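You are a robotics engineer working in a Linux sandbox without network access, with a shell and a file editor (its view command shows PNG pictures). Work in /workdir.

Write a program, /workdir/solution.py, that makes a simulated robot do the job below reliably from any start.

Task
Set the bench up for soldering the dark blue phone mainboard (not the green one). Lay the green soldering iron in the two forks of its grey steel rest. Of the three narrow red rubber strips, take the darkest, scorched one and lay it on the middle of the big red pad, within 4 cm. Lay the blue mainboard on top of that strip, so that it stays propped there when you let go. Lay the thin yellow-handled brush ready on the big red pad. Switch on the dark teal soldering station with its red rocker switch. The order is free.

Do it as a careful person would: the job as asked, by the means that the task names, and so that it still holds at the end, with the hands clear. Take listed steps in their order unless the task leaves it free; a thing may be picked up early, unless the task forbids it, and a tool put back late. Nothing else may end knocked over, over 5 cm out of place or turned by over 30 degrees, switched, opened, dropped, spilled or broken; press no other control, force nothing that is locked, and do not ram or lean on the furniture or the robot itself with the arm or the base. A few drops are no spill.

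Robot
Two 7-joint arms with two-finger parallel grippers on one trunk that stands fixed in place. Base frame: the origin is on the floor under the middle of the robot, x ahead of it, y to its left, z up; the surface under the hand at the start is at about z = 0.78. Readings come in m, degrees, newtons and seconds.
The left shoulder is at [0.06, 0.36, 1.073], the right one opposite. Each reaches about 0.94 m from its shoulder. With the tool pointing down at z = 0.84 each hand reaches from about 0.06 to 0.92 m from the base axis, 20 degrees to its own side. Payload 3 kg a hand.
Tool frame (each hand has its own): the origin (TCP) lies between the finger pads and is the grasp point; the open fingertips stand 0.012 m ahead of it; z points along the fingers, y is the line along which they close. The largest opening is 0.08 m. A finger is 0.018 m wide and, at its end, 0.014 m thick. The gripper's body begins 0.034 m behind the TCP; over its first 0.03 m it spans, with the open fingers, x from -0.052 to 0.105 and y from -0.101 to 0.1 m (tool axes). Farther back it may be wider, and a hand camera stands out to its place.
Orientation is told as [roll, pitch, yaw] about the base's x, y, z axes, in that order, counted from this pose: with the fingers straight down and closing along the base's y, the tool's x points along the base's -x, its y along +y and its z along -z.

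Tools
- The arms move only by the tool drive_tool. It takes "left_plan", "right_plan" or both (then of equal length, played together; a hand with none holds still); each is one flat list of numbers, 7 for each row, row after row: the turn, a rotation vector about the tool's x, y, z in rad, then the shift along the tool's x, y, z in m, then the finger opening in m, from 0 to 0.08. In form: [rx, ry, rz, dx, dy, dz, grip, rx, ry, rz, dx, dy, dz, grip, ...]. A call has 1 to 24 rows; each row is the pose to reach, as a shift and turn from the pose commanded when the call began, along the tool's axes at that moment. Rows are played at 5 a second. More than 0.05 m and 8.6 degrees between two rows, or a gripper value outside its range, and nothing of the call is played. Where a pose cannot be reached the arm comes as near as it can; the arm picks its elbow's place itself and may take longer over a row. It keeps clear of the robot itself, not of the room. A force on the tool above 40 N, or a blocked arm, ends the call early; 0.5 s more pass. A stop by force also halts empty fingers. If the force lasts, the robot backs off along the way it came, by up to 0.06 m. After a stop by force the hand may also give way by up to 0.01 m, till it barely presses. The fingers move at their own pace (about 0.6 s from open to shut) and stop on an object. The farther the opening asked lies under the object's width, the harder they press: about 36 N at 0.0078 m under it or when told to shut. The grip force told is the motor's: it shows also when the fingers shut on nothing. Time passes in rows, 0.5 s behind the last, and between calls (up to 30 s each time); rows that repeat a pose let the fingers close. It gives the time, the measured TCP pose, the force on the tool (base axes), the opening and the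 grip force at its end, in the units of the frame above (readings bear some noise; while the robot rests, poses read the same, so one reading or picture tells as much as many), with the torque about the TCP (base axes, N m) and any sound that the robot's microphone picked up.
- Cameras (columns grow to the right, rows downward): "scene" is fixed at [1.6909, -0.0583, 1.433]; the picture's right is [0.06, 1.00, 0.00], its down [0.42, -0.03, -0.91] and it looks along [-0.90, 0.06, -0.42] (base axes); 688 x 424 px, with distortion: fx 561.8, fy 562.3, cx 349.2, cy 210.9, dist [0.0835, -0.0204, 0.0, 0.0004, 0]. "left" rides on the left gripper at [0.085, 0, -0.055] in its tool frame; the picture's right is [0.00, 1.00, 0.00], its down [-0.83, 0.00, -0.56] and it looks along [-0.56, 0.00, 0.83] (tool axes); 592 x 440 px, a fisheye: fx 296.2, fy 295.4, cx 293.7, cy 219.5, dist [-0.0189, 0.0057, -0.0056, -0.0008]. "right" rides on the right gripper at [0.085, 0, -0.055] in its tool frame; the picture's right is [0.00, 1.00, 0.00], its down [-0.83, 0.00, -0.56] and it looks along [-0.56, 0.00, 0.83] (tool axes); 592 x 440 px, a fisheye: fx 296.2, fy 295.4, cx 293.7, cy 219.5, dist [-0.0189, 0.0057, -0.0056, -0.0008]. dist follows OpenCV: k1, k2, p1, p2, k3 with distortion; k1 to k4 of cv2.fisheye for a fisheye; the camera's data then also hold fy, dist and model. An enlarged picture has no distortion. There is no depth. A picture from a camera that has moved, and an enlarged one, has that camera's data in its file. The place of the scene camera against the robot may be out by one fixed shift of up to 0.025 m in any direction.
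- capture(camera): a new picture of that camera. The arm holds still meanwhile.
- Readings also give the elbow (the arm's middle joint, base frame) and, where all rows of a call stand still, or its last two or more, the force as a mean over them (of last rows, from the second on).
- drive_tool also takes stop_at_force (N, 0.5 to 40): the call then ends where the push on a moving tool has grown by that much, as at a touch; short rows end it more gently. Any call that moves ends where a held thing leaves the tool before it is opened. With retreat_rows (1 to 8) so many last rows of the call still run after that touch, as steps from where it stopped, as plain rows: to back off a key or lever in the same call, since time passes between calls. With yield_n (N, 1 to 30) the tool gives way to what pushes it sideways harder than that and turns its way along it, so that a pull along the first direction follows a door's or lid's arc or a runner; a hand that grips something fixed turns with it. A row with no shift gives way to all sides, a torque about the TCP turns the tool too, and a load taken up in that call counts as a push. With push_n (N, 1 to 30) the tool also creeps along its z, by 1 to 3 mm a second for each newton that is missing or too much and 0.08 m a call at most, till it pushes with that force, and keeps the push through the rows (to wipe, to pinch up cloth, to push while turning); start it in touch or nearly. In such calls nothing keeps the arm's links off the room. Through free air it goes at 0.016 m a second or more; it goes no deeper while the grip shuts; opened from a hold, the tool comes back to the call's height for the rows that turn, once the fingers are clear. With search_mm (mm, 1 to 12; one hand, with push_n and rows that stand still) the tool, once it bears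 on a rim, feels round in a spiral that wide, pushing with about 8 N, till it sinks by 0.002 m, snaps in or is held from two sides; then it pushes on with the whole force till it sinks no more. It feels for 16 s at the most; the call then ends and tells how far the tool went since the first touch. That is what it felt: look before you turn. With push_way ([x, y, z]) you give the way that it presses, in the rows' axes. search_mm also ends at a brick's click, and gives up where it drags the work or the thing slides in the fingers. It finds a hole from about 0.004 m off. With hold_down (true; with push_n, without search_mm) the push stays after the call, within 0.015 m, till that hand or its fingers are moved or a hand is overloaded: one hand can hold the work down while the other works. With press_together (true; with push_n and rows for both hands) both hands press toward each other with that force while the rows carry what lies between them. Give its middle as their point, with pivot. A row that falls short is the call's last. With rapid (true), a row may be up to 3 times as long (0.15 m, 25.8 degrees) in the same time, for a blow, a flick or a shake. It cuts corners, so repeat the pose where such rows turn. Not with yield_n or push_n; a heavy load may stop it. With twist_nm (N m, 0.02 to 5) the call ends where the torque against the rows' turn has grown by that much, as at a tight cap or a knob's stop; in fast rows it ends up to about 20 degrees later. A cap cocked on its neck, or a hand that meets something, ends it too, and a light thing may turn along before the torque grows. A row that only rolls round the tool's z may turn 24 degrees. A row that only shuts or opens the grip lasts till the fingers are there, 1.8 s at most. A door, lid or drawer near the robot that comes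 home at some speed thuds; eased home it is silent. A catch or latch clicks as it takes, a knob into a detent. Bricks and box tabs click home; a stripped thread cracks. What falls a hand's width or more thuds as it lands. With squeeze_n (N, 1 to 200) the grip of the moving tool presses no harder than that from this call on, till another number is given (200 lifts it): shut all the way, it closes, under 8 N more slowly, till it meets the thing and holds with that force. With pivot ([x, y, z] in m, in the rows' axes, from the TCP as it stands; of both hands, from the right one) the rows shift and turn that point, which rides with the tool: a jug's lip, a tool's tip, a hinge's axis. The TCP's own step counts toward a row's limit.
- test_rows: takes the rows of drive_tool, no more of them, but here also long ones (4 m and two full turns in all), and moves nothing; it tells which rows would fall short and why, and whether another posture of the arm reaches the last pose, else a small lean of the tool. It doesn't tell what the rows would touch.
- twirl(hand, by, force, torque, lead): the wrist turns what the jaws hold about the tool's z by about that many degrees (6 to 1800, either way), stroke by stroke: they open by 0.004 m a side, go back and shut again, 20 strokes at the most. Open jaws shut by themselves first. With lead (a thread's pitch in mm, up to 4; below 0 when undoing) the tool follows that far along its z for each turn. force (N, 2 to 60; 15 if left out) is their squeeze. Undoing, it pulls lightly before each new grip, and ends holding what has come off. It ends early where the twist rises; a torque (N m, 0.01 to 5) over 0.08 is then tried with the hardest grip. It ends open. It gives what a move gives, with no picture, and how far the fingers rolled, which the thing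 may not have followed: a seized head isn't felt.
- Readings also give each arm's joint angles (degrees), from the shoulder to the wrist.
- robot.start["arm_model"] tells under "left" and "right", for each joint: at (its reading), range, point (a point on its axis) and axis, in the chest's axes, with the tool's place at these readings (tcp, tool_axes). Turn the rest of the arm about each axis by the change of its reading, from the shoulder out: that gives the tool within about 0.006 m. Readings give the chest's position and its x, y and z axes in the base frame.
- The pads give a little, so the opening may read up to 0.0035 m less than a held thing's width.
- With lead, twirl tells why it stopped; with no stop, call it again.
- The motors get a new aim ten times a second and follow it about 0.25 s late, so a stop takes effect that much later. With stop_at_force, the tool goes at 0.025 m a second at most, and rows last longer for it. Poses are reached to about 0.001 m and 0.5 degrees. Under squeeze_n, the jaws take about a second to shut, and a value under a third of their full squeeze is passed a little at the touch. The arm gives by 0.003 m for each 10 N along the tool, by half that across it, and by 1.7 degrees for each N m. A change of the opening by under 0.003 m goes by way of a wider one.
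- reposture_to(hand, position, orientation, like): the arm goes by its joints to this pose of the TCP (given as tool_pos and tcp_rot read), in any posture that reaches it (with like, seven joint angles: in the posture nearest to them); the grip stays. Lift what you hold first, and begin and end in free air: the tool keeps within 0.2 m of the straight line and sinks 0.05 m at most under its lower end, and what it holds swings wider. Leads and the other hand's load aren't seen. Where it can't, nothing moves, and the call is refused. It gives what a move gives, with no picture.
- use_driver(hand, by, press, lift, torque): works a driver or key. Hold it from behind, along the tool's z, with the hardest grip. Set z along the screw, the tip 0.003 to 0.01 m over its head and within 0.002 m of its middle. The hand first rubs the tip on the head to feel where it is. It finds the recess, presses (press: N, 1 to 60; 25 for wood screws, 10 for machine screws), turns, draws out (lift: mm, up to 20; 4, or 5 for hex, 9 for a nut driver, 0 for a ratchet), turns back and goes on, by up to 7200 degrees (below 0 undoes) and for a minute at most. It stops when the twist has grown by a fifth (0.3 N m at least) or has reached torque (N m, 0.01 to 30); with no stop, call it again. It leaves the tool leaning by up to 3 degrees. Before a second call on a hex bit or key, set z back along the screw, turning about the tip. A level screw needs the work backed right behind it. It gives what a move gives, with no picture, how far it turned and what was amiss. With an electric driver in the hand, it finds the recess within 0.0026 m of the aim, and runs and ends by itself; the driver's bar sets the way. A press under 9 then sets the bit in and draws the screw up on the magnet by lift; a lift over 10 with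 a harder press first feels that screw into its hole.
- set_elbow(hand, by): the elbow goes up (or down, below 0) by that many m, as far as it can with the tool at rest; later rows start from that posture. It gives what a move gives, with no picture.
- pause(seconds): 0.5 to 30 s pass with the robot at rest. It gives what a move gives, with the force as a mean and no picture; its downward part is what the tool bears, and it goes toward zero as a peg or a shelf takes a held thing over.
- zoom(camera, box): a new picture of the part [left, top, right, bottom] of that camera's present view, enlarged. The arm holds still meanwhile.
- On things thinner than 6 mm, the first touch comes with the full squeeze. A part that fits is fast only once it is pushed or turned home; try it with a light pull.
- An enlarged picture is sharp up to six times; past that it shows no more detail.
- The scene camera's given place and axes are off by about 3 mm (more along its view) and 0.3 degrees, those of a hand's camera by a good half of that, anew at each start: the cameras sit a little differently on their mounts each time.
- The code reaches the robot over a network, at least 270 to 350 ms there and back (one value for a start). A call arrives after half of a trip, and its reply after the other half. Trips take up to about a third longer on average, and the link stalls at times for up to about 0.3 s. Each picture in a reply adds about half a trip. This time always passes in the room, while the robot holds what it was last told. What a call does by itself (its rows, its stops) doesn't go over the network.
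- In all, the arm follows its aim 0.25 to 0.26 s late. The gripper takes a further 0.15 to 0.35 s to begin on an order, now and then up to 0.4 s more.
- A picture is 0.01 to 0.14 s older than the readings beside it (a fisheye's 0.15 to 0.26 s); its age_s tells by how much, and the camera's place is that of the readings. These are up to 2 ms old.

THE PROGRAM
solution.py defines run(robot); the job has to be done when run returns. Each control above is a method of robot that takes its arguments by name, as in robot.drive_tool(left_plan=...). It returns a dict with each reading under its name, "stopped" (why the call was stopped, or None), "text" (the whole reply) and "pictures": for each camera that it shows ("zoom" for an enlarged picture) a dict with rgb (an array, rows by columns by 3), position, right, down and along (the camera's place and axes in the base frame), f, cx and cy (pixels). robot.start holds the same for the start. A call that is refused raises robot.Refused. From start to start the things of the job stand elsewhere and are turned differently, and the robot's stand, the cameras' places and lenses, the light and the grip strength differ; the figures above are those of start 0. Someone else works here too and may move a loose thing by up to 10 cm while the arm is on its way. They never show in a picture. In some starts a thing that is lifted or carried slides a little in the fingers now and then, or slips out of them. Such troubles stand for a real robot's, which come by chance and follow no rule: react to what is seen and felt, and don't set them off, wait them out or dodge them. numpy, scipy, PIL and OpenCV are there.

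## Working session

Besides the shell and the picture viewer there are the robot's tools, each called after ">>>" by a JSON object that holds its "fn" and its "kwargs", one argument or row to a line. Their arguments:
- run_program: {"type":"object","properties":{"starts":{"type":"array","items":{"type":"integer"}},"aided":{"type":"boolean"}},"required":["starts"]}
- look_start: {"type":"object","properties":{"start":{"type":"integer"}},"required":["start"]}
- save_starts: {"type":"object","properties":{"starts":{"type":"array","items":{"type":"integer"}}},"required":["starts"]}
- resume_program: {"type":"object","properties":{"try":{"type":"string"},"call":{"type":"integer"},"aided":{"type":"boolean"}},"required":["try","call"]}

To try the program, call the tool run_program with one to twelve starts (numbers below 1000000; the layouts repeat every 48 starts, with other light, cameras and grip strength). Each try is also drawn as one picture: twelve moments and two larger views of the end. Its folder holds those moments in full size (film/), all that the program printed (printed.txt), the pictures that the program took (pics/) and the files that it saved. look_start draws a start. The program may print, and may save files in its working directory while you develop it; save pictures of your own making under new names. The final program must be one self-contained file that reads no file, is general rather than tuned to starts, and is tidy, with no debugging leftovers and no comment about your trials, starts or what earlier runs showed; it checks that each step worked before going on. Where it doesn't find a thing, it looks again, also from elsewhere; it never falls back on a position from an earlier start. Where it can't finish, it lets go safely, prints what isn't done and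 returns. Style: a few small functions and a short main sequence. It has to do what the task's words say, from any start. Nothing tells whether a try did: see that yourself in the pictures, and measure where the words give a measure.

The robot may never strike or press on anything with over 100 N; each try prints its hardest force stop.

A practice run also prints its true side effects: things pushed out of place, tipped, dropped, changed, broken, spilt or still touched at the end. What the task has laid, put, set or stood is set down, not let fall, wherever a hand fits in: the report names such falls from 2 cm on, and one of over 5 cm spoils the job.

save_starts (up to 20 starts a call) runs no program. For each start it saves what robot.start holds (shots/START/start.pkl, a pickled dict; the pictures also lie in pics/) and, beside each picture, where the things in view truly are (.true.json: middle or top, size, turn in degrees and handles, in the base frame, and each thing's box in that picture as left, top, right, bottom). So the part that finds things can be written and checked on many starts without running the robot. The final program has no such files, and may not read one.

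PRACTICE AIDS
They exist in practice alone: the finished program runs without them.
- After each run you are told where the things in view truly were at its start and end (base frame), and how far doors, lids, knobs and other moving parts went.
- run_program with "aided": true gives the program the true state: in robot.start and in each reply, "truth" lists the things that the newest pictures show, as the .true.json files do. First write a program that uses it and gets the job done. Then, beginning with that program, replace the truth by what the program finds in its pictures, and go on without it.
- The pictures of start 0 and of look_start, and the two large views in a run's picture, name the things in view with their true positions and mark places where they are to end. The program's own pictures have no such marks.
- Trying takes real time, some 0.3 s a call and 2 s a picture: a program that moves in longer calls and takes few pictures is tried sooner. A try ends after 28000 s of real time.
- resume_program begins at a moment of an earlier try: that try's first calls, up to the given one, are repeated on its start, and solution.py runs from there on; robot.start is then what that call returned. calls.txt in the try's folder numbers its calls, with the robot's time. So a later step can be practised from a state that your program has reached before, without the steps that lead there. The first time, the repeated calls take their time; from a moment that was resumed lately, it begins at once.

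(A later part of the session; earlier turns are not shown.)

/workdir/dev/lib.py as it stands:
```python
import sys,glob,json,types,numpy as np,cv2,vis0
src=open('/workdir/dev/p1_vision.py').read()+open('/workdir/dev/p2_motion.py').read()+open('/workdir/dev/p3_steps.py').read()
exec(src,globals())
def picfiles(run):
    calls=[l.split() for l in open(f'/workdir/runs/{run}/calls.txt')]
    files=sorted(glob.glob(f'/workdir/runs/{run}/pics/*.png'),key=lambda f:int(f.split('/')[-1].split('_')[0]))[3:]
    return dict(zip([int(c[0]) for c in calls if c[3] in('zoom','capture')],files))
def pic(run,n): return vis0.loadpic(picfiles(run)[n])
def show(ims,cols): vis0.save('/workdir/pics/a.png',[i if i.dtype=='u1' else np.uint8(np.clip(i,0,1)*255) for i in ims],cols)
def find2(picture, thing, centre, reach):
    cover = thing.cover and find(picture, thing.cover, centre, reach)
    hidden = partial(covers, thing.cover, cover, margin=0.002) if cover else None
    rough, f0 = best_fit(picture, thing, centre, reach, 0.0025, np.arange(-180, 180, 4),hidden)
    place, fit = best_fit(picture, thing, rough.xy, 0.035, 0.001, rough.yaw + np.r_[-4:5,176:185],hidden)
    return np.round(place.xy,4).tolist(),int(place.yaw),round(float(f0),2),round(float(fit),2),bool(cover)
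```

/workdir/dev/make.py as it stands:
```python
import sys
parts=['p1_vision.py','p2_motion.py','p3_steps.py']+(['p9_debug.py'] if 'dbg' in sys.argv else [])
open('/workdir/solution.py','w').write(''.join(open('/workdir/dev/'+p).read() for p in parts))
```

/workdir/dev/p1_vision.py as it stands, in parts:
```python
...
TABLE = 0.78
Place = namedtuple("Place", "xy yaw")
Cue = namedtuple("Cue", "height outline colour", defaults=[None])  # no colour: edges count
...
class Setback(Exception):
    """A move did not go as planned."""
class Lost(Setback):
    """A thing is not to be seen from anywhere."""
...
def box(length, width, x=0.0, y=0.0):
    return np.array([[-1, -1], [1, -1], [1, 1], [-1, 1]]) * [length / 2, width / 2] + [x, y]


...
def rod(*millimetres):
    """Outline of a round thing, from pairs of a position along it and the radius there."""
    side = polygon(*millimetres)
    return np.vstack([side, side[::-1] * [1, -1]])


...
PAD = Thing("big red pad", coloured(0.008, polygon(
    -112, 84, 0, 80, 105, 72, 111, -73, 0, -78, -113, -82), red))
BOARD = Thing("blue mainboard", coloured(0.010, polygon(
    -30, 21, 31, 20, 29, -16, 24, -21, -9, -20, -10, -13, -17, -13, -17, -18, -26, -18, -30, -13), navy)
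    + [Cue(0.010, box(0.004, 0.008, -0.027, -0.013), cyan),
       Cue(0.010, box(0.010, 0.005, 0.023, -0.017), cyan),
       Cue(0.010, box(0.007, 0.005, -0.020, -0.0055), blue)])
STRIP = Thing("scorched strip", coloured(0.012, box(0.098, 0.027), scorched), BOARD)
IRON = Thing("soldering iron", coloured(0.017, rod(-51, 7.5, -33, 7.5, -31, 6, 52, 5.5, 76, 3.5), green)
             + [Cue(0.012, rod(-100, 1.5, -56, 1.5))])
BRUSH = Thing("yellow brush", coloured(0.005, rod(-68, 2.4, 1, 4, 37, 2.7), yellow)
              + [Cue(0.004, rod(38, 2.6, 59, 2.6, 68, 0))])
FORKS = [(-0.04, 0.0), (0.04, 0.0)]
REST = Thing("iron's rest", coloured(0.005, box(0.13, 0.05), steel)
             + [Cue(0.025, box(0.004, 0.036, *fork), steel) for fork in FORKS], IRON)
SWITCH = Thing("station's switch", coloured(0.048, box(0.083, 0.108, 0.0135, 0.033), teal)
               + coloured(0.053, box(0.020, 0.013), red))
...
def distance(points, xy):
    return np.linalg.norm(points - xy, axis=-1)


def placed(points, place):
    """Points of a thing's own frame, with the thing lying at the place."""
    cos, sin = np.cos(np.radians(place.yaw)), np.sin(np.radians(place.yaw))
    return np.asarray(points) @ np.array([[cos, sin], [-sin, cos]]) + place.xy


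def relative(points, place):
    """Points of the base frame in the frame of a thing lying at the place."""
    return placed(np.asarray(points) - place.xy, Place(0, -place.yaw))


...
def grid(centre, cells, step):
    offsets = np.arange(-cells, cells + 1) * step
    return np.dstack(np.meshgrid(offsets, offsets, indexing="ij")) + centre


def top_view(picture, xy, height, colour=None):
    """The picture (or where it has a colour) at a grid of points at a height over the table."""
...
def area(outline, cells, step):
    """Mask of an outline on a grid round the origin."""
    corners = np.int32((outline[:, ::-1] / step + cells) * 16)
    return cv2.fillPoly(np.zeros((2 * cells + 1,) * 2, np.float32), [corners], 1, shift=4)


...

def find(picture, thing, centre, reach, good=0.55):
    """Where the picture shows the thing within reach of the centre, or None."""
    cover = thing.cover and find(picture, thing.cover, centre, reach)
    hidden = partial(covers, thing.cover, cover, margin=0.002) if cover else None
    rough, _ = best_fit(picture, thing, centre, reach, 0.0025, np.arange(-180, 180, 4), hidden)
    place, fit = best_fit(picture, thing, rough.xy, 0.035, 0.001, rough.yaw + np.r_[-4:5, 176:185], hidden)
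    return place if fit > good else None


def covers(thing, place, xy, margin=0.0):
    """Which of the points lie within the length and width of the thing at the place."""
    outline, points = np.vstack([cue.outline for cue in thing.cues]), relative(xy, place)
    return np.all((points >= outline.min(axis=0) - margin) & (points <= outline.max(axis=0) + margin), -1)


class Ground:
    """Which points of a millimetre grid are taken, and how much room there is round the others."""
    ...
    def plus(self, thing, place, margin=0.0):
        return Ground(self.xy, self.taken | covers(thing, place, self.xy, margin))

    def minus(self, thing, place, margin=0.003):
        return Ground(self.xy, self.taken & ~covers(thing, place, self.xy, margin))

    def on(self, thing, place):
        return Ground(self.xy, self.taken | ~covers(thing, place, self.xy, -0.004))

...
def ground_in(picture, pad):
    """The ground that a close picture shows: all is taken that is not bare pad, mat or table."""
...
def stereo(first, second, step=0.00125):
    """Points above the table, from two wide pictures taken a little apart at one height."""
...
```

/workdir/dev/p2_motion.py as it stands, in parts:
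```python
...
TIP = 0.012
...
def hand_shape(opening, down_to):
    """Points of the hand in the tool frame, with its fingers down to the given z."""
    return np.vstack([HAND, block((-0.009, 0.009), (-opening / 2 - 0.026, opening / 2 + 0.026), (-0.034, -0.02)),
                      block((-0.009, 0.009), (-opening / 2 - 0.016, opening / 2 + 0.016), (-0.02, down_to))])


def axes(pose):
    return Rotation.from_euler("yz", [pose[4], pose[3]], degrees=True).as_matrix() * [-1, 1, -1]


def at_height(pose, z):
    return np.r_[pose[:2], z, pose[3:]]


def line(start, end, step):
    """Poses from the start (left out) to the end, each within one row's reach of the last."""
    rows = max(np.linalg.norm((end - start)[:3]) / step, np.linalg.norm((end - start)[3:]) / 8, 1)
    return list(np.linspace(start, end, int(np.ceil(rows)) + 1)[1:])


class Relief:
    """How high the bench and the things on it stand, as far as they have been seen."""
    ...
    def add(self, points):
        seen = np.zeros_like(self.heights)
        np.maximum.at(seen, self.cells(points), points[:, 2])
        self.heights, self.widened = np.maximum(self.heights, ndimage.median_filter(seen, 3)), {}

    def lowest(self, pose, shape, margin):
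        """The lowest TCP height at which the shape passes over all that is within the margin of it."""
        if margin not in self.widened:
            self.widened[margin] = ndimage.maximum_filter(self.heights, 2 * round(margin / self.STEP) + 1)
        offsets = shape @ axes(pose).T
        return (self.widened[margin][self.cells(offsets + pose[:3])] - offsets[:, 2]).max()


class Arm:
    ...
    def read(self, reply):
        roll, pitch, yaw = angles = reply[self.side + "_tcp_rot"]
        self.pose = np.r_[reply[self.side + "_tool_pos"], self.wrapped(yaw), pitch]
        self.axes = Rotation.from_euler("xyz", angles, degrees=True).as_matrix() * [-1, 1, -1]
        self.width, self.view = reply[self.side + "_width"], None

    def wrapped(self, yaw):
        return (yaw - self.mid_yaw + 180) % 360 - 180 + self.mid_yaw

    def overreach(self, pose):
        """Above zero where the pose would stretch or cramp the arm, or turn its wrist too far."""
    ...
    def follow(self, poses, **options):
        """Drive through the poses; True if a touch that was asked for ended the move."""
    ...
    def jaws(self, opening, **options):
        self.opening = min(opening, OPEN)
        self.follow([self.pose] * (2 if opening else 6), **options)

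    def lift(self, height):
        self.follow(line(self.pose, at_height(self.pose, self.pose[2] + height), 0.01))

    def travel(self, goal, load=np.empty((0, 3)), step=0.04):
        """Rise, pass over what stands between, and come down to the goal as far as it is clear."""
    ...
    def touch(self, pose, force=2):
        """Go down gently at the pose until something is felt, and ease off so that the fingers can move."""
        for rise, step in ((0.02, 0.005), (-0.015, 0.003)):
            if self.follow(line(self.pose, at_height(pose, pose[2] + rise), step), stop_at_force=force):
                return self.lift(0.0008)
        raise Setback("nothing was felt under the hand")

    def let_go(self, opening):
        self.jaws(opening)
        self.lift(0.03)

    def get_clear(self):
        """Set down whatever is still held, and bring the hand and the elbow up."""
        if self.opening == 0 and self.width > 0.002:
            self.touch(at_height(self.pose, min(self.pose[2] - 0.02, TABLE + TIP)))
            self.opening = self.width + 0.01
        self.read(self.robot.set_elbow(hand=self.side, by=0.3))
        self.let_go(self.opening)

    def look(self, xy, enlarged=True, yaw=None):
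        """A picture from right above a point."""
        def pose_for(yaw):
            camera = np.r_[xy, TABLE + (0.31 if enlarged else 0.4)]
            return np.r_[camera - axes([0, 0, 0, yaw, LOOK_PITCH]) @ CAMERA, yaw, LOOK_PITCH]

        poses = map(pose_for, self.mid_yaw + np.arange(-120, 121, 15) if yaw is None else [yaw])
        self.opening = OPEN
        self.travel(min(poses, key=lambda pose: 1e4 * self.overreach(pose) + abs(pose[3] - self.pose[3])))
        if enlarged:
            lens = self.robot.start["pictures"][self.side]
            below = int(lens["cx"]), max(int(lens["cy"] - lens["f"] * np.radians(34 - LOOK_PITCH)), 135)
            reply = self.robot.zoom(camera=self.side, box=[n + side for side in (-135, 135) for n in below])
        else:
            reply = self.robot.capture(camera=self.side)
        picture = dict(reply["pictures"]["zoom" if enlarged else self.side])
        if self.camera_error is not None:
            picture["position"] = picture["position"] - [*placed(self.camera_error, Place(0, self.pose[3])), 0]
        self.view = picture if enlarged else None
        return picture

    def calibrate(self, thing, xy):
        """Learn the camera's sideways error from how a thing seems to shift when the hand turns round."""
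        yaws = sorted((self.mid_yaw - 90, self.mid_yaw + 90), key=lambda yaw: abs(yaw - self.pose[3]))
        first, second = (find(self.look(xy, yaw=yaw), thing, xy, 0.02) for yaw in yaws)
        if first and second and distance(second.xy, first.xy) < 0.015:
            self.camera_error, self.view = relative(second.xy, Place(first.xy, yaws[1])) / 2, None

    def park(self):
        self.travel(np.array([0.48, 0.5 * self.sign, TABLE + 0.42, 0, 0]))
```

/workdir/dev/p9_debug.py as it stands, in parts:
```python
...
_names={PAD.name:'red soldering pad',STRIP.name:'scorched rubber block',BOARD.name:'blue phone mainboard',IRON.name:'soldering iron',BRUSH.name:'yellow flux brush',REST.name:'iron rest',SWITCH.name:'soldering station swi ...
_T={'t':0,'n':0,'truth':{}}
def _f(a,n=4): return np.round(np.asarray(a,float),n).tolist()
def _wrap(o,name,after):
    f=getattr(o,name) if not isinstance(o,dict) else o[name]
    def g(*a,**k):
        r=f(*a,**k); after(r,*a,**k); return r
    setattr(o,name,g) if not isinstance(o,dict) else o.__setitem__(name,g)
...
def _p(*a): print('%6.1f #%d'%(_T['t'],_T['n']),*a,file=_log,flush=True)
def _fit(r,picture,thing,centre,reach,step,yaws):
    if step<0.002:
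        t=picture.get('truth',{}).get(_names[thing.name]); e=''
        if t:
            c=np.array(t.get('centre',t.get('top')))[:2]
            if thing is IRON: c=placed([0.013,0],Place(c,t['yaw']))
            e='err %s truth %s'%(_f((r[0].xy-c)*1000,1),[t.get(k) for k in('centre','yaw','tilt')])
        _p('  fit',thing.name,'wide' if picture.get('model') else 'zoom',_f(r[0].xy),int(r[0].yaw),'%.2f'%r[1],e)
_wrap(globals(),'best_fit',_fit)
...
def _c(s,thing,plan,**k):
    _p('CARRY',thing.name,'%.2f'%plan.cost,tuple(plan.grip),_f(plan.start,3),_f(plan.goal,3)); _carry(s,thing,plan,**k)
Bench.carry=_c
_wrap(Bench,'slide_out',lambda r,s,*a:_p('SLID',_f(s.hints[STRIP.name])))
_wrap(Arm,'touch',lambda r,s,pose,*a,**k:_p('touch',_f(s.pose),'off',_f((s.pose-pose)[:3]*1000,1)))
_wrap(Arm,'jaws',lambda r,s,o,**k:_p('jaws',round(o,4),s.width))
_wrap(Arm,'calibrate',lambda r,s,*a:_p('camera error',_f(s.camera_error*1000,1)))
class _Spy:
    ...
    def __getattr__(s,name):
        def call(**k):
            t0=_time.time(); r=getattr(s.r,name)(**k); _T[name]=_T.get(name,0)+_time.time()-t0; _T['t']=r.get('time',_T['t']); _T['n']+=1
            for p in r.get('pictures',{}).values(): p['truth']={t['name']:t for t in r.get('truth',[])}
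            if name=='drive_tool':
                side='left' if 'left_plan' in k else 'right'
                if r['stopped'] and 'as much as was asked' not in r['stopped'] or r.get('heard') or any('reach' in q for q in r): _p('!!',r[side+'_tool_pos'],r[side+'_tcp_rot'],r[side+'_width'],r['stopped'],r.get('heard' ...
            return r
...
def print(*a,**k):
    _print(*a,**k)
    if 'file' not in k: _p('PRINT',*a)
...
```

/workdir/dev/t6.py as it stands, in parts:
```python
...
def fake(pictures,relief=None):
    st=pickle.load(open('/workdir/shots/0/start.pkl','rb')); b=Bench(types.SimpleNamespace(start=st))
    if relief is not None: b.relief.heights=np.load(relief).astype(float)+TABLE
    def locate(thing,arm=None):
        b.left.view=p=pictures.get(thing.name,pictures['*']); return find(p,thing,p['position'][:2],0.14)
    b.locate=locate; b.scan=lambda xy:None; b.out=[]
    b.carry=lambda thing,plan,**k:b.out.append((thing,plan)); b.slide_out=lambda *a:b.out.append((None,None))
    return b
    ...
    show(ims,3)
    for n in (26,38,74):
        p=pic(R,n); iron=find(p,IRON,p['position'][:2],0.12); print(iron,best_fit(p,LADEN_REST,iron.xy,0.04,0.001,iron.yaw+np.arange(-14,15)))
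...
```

View /workdir/pics/a.png

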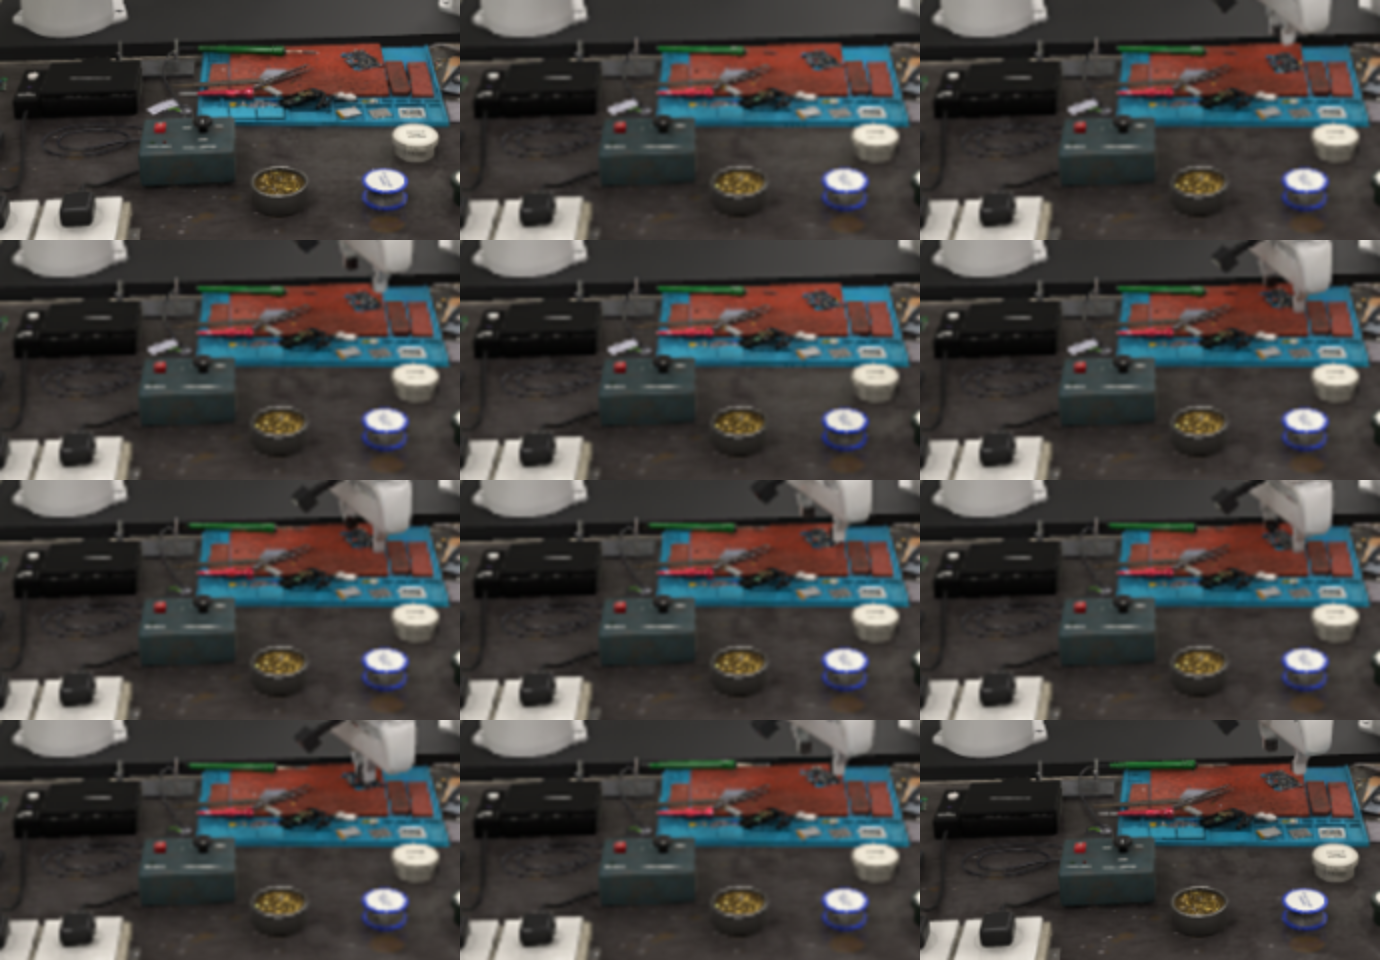

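```bash
cd /workdir/dev && python - <<'EOF'
s=open('p1_vision.py').read()
s=s.replace('''       Cue(0.010, box(0.007, 0.005, -0.020, -0.0055), blue)])''','''       Cue(0.010, box(0.007, 0.005, -0.020, -0.0055), blue),
       Cue(0.010, box(0.007, 0.011, 0.0113, -0.016), grey)])''')
s=s.replace("good=0.55","good=0.5")
s=s.replace('''    def on(self, thing, place):
        return Ground(self.xy, self.taken | ~covers(thing, place, self.xy, -0.004))''','''    def on(self, thing, place, margin=-0.004):
        return Ground(self.xy, self.taken | ~covers(thing, place, self.xy, margin))''')
s=s.replace('''    outline, points = np.vstack([cue.outline for cue in thing.cues]), relative(xy, place)
    return np.all((points >= outline.min(axis=0) - margin) & (points <= outline.max(axis=0) + margin), -1)''','''    outline, points = np.vstack([cue.outline for cue in thing.cues]), relative(xy, place)
    return np.all((points + margin >= outline.min(axis=0)) & (points - margin <= outline.max(axis=0)), -1)''')
open('p1_vision.py','w').write(s)

s=open('p2_motion.py').read()
s=s.replace('''        """Go down gently at the pose until something is felt, and ease off so that the fingers can move."""''','''        """Go down gently at the pose until something is felt."""''')
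s=s.replace("                return self.lift(0.0008)\n","                return\n")
s=s.replace('''        self.follow([self.pose] * (2 if opening else 6), **options)''','''        self.follow([self.pose] * 3, **options)''')
s=s.replace('''    def let_go(self, opening):
        self.jaws(opening)
        self.lift(0.03)
''','''    def grasp(self, squeeze):
        """Shut slowly, as the fingertips are dragging on the ground, and only then squeeze."""
        self.jaws(0, squeeze_n=7)
        self.jaws(0, squeeze_n=squeeze)

    def let_go(self, opening):
        self.lift(0.0008)
        self.jaws(opening)
        self.lift(0.03)
''')
s=s.replace('''            self.touch(at_height(self.pose, min(self.pose[2] - 0.02, TABLE + TIP)))
            self.opening = self.width + 0.01
        self.read(self.robot.set_elbow(hand=self.side, by=0.3))
        self.let_go(self.opening)
''','''            self.lift(0.001)
            self.follow(line(self.pose, at_height(self.pose, TABLE), 0.003), stop_at_force=2)
            self.lift(0.0008)
            self.jaws(self.width + 0.01)
        self.read(self.robot.set_elbow(hand=self.side, by=0.3))
        self.lift(0.03)
''')
s=s.replace("def look(self, xy, enlarged=True, yaw=None):","def look(self, xy, enlarged=True, yaws=None):")
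s=s.replace("poses = map(pose_for, self.mid_yaw + np.arange(-120, 121, 15) if yaw is None else [yaw])","poses = map(pose_for, yaws or range(self.mid_yaw - 120, self.mid_yaw + 121, 15))")
s=s.replace("self.look(xy, yaw=yaw)","self.look(xy, yaws=[yaw])")
open('p2_motion.py','w').write(s)
EOF
cat > p3_steps.py <<'EOF'
# ---------------------------------------------------------------- handling

Grip = namedtuple("Grip", "spot turn pitch skew width")
Handling = namedtuple("Handling", "level slack squeeze grips")  # the fingertips may stop at level + slack
Plan = namedtuple("Plan", "cost grip start goal")


def grips(along, width, turns=(0, 180), pitches=(0,), skews=(0,), across=0):
    """Ways to hold a thing, at spots given in millimetres of its own frame."""
    spots = [(x / 1000, across / 1000) for x in along]
    return [Grip(*choice, width) for choice in product(spots, turns, pitches, skews)]


PAD_TOP, SEAT_TOP, STRIP_THICKNESS = TABLE + 0.008, TABLE + 0.024, 0.008
HANDLING = {
    IRON.name: Handling(PAD_TOP, 0.005, 200, grips(range(0, 21, 5), 0.012)),
    STRIP.name: Handling(PAD_TOP, 0.0018, 200, grips(range(-24, 25, 4), 0.027)),
    BOARD.name: Handling(PAD_TOP, 0.0018, 15, grips((4, 7, 10), 0.044)
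                         + [grip for y in (0, 3, 6, 9) for grip in grips([0], 0.063, (90, 270), across=y)]),
    BRUSH.name: Handling(TABLE, 0.010, 200, grips(
        range(-54, 49, 6), 0.007, pitches=(0, -12, 12, -20, 20, -27, 24), skews=range(-45, 46, 15)))}


def gap(grip):
    """How far the fingers open to go down round the thing."""
    skew = np.radians(abs(grip.skew))
    return grip.width / np.cos(skew) + 0.018 * np.tan(skew) + 0.011


def fingertips(opening):
    """Points of the two fingertips, round the TCP."""
    tip = np.array(list(product(np.linspace(-0.009, 0.009, 6), opening / 2 + np.linspace(0.001, 0.014, 5))))
    return np.vstack([tip, -tip])


def body(thing):
    """Points that fill the thing's outline."""
    masks = [area(cue.outline, 30, 0.004) for cue in thing.cues]
    return grid(0, 30, 0.004)[np.max(masks, axis=0) > 0]


class Bench:
    """The two arms, and what they have seen of the bench."""
    LOOKOUTS = [(0.55, -0.12), (0.40, 0.0), (0.58, 0.25), (0.76, 0.27),
                (0.42, 0.28), (0.40, -0.25), (0.72, -0.05), (0.88, 0.1), (0.86, 0.45)]

    def __init__(self, robot):
        self.relief, self.hints, self.tried, self.pad = Relief(), {}, [], None
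        self.arm, self.spare = Arm(robot, "left", self.relief), Arm(robot, "right", self.relief)
        self.troubles = (Setback, robot.Refused)

    def take_arm(self, spots):
        """Change arms if the spare one reaches the spots more easily; the other gets out of the way."""
        def strain(arm):
            return max([0.2] + [abs(distance(arm.shoulder[:2], xy) - 0.56) for xy in spots])

        if strain(self.spare) < strain(self.arm):
            self.arm.park()
            self.arm, self.spare = self.spare, self.arm

    def attend(self, *things):
        """Get the arm ready that suits the things."""
        self.take_arm([self.hints[thing.name] for thing in things if thing.name in self.hints])
        if self.arm.camera_error is None:
            self.pad = self.locate(PAD)
            self.arm.calibrate(PAD, self.pad.xy)

    def scan(self, xy):
        """Add the surroundings of a point to the relief, and return a wide picture of them."""
        first = self.arm.look(np.add(xy, [0, -0.025]), False, [0, -180])
        second = self.arm.look(np.add(xy, [0, 0.025]), False, [self.arm.pose[3]])
        self.relief.add(stereo(first, second))
        return first

    def leads(self, thing):
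        """Points worth a close look: where the thing last was, then what wide pictures suggest."""
        if thing.name in self.hints:
            yield self.hints[thing.name]
        near = self.hints.get(thing.name, self.arm.pose[:2])
        for xy in [near] + sorted(self.LOOKOUTS, key=lambda xy: distance(near, xy)):
            self.take_arm([xy])
            place = find(self.arm.look(xy, enlarged=False), thing, xy, 0.3, good=0.4)
            if place:
                yield place.xy

    def locate(self, thing):
        """Where the thing lies now; the arm's view is then a close picture of it."""
        def in_view(xy):
            return self.arm.view and distance(self.arm.view["position"][:2], xy) < 0.08

        for xy in self.leads(thing):
            place = find(self.arm.view if in_view(xy) else self.arm.look(xy), thing, xy, 0.12)
            if place and not in_view(place.xy):
                place = find(self.arm.look(place.xy), thing, place.xy, 0.12)
            if place:
                self.hints[thing.name] = place.xy
                return place
        raise Lost(f"the {thing.name} is nowhere to be seen")

    def sight(self, thing):
        """Where the thing lies now, and the ground round it."""
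        place = self.locate(thing)
        self.pad = place if thing is PAD else self.pad
        return place, ground_in(self.arm.view, self.pad)

    def pose_for(self, place, grip, level, skew=0):
        """The pose in which the grip holds a thing at the place, with the fingertips at the level."""
        lean = np.radians(abs(grip.pitch))
        return np.r_[placed(grip.spot, place), level + TIP * np.cos(lean) + 0.009 * np.sin(lean),
                     self.arm.wrapped(place.yaw + grip.turn + skew), grip.pitch]

    def hazard(self, pose, opening):
        """A cost for a pose that is hard to reach or brings the hand close to something."""
        cost, shape = 500 * self.arm.overreach(pose), hand_shape(opening, -0.006)
        for margin, weight in ((0.0, 8), (0.004, 2), (0.008, 1), (0.016, 0.5)):
            too_low = self.relief.lowest(pose, shape, margin) + 0.003 - pose[2]
            cost += weight * np.clip(too_low / 0.015, 0, 1)
        return cost

    def picks(self, thing, place, ground):
        """The best few ways to pick the thing up where it lies, as plans without a goal."""
        handling, ground, plans = HANDLING[thing.name], ground.minus(thing, place), []
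        for grip in handling.grips:
            start = self.pose_for(place, grip, handling.level, grip.skew)
            awkward = np.hypot(*grip.spot) / 0.06 + abs(grip.pitch) / 60 + abs(grip.skew) / 30
            failed = sum(distance((start - old) / [0.008, 0.008, 1, 20, 20], 0) < 1 for old in self.tried)
            crowding = ground.crowding(placed(fingertips(gap(grip)), Place(start[:2], start[3])))
            plans.append(Plan(awkward + failed + crowding + self.hazard(start, gap(grip)), grip, start, None))
        return sorted(plans, key=lambda plan: plan.cost)[:10]

    def plan(self, thing, picks, spots, yaws, level, ground=None, distaste=0):
        """The best way to bring the thing to one of the spots, at one of the yaws, on the ground there."""
        plans, around, on_pad = [], np.asarray(spots)[:, None], ground and ground.on(PAD, self.pad)
        for yaw in yaws:
            costs = np.zeros(len(spots)) + distaste
            if ground:
                costs += 2 * on_pad.crowding(around + placed(body(thing), Place(0, yaw)))
            best = np.argsort(costs)[:60]
            for cost, grip, start, _ in picks:
                tips = placed(fingertips(grip.width + 0.01), Place(grip.spot, grip.turn))
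                totals = cost + costs[best]
                if ground:
                    totals += ground.crowding(around[best] + placed(tips, Place(0, yaw)))
                goal = self.pose_for(Place(spots[best[totals.argmin()]], yaw), grip, level)
                total = totals.min() + self.hazard(goal, grip.width + 0.01) + abs(goal[3] - start[3]) / 600
                plans.append(Plan(total, grip, start, goal))
        return min(plans, key=lambda plan: plan.cost)

    def plan_on_pad(self, thing, picks, ground, distaste, level=PAD_TOP):
        """The best way to bring the thing to a free spot on the pad; distaste rates the spots."""
        spots = placed(grid(0, 28, 0.0035).reshape(-1, 2), self.pad)
        spots = spots[covers(PAD, self.pad, spots, -0.015) & (distaste(spots) < 8)]
        yaws = self.pad.yaw + np.arange(0, 360, 10)
        return self.plan(thing, picks, spots, yaws, level, ground, distaste(spots))

    def pick_up(self, thing, plan):
        arm, handling = self.arm, HANDLING[thing.name]
        arm.opening = gap(plan.grip)
        arm.travel(at_height(plan.start, plan.start[2] + 0.03))
        arm.touch(plan.start)
        if arm.pose[2] > plan.start[2] + handling.slack:
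            raise Setback(f"a finger came down on something at the {thing.name}")
        arm.grasp(handling.squeeze)
        if not -0.0045 < arm.width - plan.grip.width < 0.002:
            arm.let_go(gap(plan.grip))
            raise Setback(f"the fingers did not close well on the {thing.name}")

    def carry(self, thing, plan, force=2):
        """Pick the thing up, bring it over low, and set it down by touch."""
        self.tried.append(plan.start)
        self.pick_up(thing, plan)
        flat = relative(body(thing), Place(plan.grip.spot, plan.grip.turn))
        load = np.c_[flat, np.full(len(flat), -TIP)] @ axes([0, 0, 0, 0, plan.grip.pitch])
        try:
            self.arm.travel(at_height(plan.goal, plan.goal[2] + 0.02), load, step=0.02)
            self.arm.touch(plan.goal, force)
        finally:
            self.hints[thing.name] = self.arm.pose[:2]
        self.arm.let_go(self.arm.width + 0.01)
        self.tried.pop()

    def freed(self, strip, ground):
        """Where the strip can be gripped: as it lies, or slid along its length, facing that way."""
        def free_run(end):
            lane = [placed(box(0.002, 0.012, 0.056 + run), end) for run in np.arange(0, 0.048, 0.002)]
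            return 0.002 * np.cumprod(beside_pad.crowding(np.array(lane)) < 2.1).sum()

        beside_pad = ground.on(PAD, self.pad, (0.2, -0.01))
        ahead = max((strip, Place(strip.xy, strip.yaw + 180)), key=free_run)
        if self.picks(STRIP, strip, ground)[0].cost < 3 or free_run(ahead) < 0.008:
            return strip
        return Place(placed([free_run(ahead), 0], ahead), ahead.yaw)

    def slide(self, strip, goal):
        """Push the strip by its end to the goal, with the fingers shut."""
        def behind(xy, offset):
            return np.r_[placed([-offset, 0], Place(xy, goal.yaw)), PAD_TOP + TIP + 0.001, yaw, 0]

        arm = self.arm
        yaw = arm.mid_yaw + (goal.yaw - arm.mid_yaw) % 180 - 90
        start, arm.opening = behind(strip.xy, 0.068), 0
        arm.travel(at_height(start, start[2] + 0.025))
        arm.follow(line(arm.pose, start, 0.004) + [start], stop_at_force=3)
        arm.follow([start] + line(start, behind(goal.xy, 0.064), 0.005), stop_at_force=12)
        self.hints[STRIP.name] = behind(arm.pose[:2], -0.064)[:2]
        arm.follow([behind(arm.pose[:2], 0.004)])
        arm.lift(0.03)

    def recover(self):
        for _ in range(3):
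            try:
                return self.arm.get_clear()
            except self.troubles as error:
                print(f"The hand is not clear yet: {error}")


# ---------------------------------------------------------------- the steps
# Each step looks whether its goal holds and returns True if so; if not, it makes one move towards it.

def survey(bench):
    bench.spare.park()
    for xy, things in zip(bench.LOOKOUTS, [[SWITCH], [PAD, STRIP, BOARD, IRON, REST], [BRUSH], [BRUSH]]):
        picture = bench.scan(xy)
        for thing in things:
            place = thing.name not in bench.hints and find(picture, thing, xy, 0.28)
            if place:
                bench.hints[thing.name] = place.xy
    return True


def iron_on_rest(bench):
    bench.attend(IRON, REST)
    rest = bench.locate(REST)
    iron, ground = bench.sight(IRON)
    along, across = relative(placed(FORKS, rest), iron).T
    if abs(across).max() < 0.011 and along.min() > -0.052 and along.max() < 0.065:
        return True
    yaw = rest.yaw + 180 * round((iron.yaw - rest.yaw) / 180)  # the cord stays on its side
    bench.carry(IRON, bench.plan(IRON, bench.picks(IRON, iron, ground), [rest.xy], [yaw], SEAT_TOP), force=3)


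def strip_on_pad(bench):
    def off_middle(xy):
        return distance(xy, pad.xy) / 0.12 + 9 * (distance(xy, pad.xy) > 0.03)

    def in_the_way(xy):
        return 9 * covers(STRIP, loose, xy, (0.04, 0.055)) + 200 * (0.08 - distance(xy, pad.xy)).clip(0)

    def strip_plan(at_start, at_goal):
        picks = bench.picks(STRIP, loose, at_start)
        return bench.plan_on_pad(STRIP, picks, at_goal.minus(STRIP, strip, 0), off_middle, PAD_TOP + 0.004)

    bench.attend(PAD, STRIP, BOARD)
    pad, middle = bench.sight(PAD)
    strip, beside = bench.sight(STRIP)
    if distance(strip.xy, pad.xy) < 0.036:
        return True
    board, around = bench.sight(BOARD)
    beside, bare = beside.minus(STRIP, strip), middle.minus(BOARD, board)
    loose = bench.freed(strip, beside.minus(BOARD, board))
    direct = strip_plan(beside, middle.plus(BOARD, board, (0.002, 0.02)))
    afterwards = strip_plan(beside.minus(BOARD, board), bare)
    picks = bench.picks(BOARD, board, around.plus(STRIP, strip))
    aside = bench.plan_on_pad(BOARD, picks, bare.plus(STRIP, strip), in_the_way)
    lies_on_strip = covers(STRIP, strip, placed(body(BOARD), board), -0.003).any()
    if lies_on_strip or aside.cost + afterwards.cost < direct.cost:
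        bench.carry(BOARD, aside)
    elif loose is not strip:
        bench.slide(strip, loose)
    else:
        bench.carry(STRIP, direct)


def board_on_strip(bench):
    bench.attend(STRIP, BOARD)
    strip, middle = bench.sight(STRIP)
    if distance(strip.xy, bench.pad.xy) > 0.04:
        raise Lost("there is no strip on the middle of the pad")
    board, around = bench.sight(BOARD)
    if np.all(abs(relative(board.xy, strip)) < [0.025, 0.008]):
        return True
    picks, along = bench.picks(BOARD, board, around.plus(STRIP, strip)), np.linspace(-0.009, 0.009, 7)
    spots, yaws = placed(np.c_[along, 0 * along], strip), strip.yaw + np.arange(0, 360, 90)
    ground = middle.minus(BOARD, board).minus(STRIP, strip)
    level = PAD_TOP + STRIP_THICKNESS
    bench.carry(BOARD, bench.plan(BOARD, picks, spots, yaws, level, ground, abs(along) / 0.01))


def brush_on_pad(bench):
    bench.attend(PAD, BRUSH)
    pad, ground = bench.sight(PAD)
    strip = find(bench.arm.view, STRIP, pad.xy, 0.12)
    brush = bench.locate(BRUSH)
    if covers(PAD, pad, placed([(-0.05, 0), (0.05, 0)], brush), -0.004).all():
        return True
    bench.scan(brush.xy)
    picks, ground = bench.picks(BRUSH, *bench.sight(BRUSH)), ground.minus(BRUSH, brush)
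    ground = ground.plus(STRIP, strip) if strip else ground
    bench.carry(BRUSH, bench.plan_on_pad(BRUSH, picks, ground, lambda xy: 0 * xy[:, 0]))


def lamp_lit(picture, switch):
    def brightness(spot):
        return np.median(top_view(picture, placed(grid(spot, 2, 0.0007), switch), 0.049)[0].max(axis=2))

    housing, *lamps = map(brightness, [(-0.018, 0.02), (0.033, 0.007), (0.033, -0.007)])
    return max(lamps) > max(0.55, 1.6 * housing)


def station_on(bench):
    bench.attend(SWITCH)
    switch, arm = bench.locate(SWITCH), bench.arm
    if lamp_lit(arm.view, switch):
        return True
    yaw = arm.mid_yaw + (switch.yaw - arm.mid_yaw + 90) % 180 - 90
    press, arm.opening = np.r_[placed([0.013, 0], switch), TABLE + 0.053 + TIP, yaw, 0], 0
    arm.travel(at_height(press, press[2] + 0.03))
    arm.touch(press, force=8)
    arm.lift(0.04)


def achieve(bench, step):
    """Repeat a step until its goal is seen to hold; the number of moves made, or None if it never does."""
    for moves in range(8):
        try:
            if step(bench):
                return moves
        except bench.troubles as error:
            print(f"{step.__name__}: {error}")
            bench.recover()
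            if isinstance(error, Lost):
                break
    return None


def run(robot):
    bench = Bench(robot)
    if achieve(bench, survey) is None:
        print("Nothing is done: the bench could not be surveyed.")
        return
    laying = [iron_on_rest, strip_on_pad, board_on_strip, brush_on_pad]
    moves = {step: achieve(bench, step) for step in laying + [station_on]}
    for _ in range(2):  # look it all over again, until a round finds nothing to put right
        moves.update({step: achieve(bench, step) for step in laying})
        if not any(moves[step] for step in laying):
            break
    undone = [step.__name__.replace("_", " ") for step, made in moves.items() if made is None]
    print("Not done: " + ", ".join(undone) if undone else "The bench is set up.")
EOF
python - <<'EOF'
s=open('p9_debug.py').read()
s=s.replace("def _fit(r,picture,thing,centre,reach,step,yaws):\n    if step<0.002:","def _fit(r,picture,thing,centre,reach,step,yaws,hidden):\n    if step<0.002 and (r[1]>0.4 or not picture.get('model')):")
s=s.replace("'%.2f'%r[1],e)","'%.2f'%r[1],'M' if hidden else '',e)")
s=s.replace("_p('CARRY',thing.name","_p('CARRY',s.arm.side,thing.name")
s=s.replace("'slide_out'","'slide'")
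s=s.replace("_p('camera error',_f(s.camera_error*1000,1))","_p('camera error',s.side,s.camera_error)")
s=s.replace("""            if name=='drive_tool':""","""            if name in('zoom','capture') and r.get('truth'):
                _truths[_T['n']]={t['name']:t for t in r['truth'] if t['name'] in _names.values()}; pickle.dump(_truths,open('truths.pkl','wb'))
            if name=='drive_tool':""")
s=s.replace("_T={","_truths={}\n_T={")
s+='''_wrap(Bench,'plan_on_pad',lambda r,s,thing,*a:_p('  plan',thing.name,'%.2f'%r.cost,tuple(r.grip)))
'''
open('p9_debug.py','w').write(s)
s=open('t6.py').read()
s=s.replace("def locate(thing,arm=None):\n        b.left.view","def locate(thing):\n        b.arm.view").replace("b.slide_out=","b.attend=lambda *a:None; b.slide=")
s=s[:s.index("    for n in (26,38,74):")]
open('t6.py','w').write(s)
EOF
python t6.py; cat > t10.py <<'EOF'
from lib import *
for run,ns in(('011_start0',(5,25,37,41,102,104,110,168)),('011_start3',(5,25,37,43,114))):
    for n in ns:
        p=pic(run,n); c=p['position'][:2]; r=0.28 if p.get('model') else 0.12
        print(run,n,p.get('model'),np.round(c,2),*[t.name[:6]+str(find2(p,t,c,r)) for t in(BOARD,REST)])
EOF
python t10.py
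```

```text
011_start0 5 fisheye [0.4  0.03] blue m([0.3526, 0.0989], 21, 0.6, 0.69, False) iron's([0.3491, -0.2036], 90, 0.69, 0.72, True)
011_start0 25 None [ 0.35 -0.2 ] blue m([0.4568, -0.1232], -144, 0.35, 0.31, False) iron's([0.3493, -0.2037], -90, 0.6, 0.81, True)
011_start0 37 None [ 0.35 -0.2 ] blue m([0.3999, -0.1161], 3, 0.34, 0.39, False) iron's([0.3464, -0.2071], 90, 0.47, 0.65, True)
011_start0 41 None [0.41 0.14] blue m([0.3501, 0.0974], 21, 0.6, 0.7, False) iron's([0.4231, 0.2629], -33, 0.46, 0.47, False)
011_start0 102 None [0.36 0.05] blue m([0.3578, 0.0488], 21, 0.65, 0.7, False) iron's([0.2418, 0.0358], -90, 0.42, 0.44, False)
011_start0 104 fisheye [ 0.4 -0. ] blue m([0.3567, 0.049], 21, 0.62, 0.71, False) iron's([0.4087, 0.2755], 147, 0.58, 0.54, True)
011_start0 110 fisheye [ 0.62 -0.05] blue m([0.506, 0.1503], 0, 0.49, 0.51, False) iron's([0.643, -0.1367], 91, 0.68, 0.61, False)
011_start0 168 None [ 0.34 -0.2 ] blue m([0.4035, -0.1136], 3, 0.34, 0.4, False) iron's([0.35, -0.2036], 90, 0.49, 0.66, True)
011_start3 5 fisheye [0.4  0.02] blue m([0.3972, 0.1965], 91, 0.62, 0.66, False) iron's([0.3497, -0.107], 90, 0.74, 0.76, True)
011_start3 25 None [ 0.35 -0.11] blue m([0.352, -0.0442], -165, 0.33, 0.33, False) iron's([0.35, -0.1067], 90, 0.62, 0.84, True)
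011_start3 37 None [ 0.35 -0.1 ] blue m([0.3432, -0.0273], 149, 0.37, 0.37, False) iron's([0.3472, -0.1073], -90, 0.51, 0.61, True)
011_start3 43 None [ 0.34 -0.04] blue m([0.4605, 0.04], 131, 0.39, 0.37, False) iron's([0.3475, -0.1075], 90, 0.5, 0.6, True)
011_start3 114 None [ 0.34 -0.04] blue m([0.4781, 0.0706], 309, 0.36, 0.37, False) iron's([0.3421, -0.1104], -86, 0.52, 0.62, True)Traceback (most recent call last):
  File "/workdir/dev/t6.py", line 28, in <module>
    P={k:pic(R,n) for k,n in pp.items()}; b=fake(P,f'../runs/{R}/relief.npy'); b.pad=Place(np.array([0.371,0.019]),-92); t0=time.time(); step(b); print('%.1fs'%(time.time()-t0))
                                            ~~~~^^^^^^^^^^^^^^^^^^^^^^^^^^^^^
  File "/workdir/dev/t6.py", line 8, in fake
    st=pickle.load(open('/workdir/shots/0/start.pkl','rb')); b=Bench(types.SimpleNamespace(start=st))
                                                               ~~~~~^^^^^^^^^^^^^^^^^^^^^^^^^^^^^^^^^
  File "<string>", line 530, in __init__
AttributeError: 'types.SimpleNamespace' object has no attribute 'Refused'
```

```bash
cd /workdir && wc -l dev/*.py
```

```text
   44 dev/base.py
   27 dev/col.py
   15 dev/lib.py
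    3 dev/make.py
    9 dev/mont.py
  285 dev/p1_vision.py
  195 dev/p2_motion.py
  348 dev/p3_steps.py
   57 dev/p9_debug.py
   19 dev/shp.py
   28 dev/st0.py
   20 dev/t1.py
    5 dev/t10.py
    5 dev/t11.py
   12 dev/t2.py
   12 dev/t3.py
   10 dev/t4.py
   16 dev/t5.py
   32 dev/t6.py
    9 dev/t7.py
   18 dev/t8.py
   17 dev/t9.py
   32 dev/vis0.py
 1218 total
```

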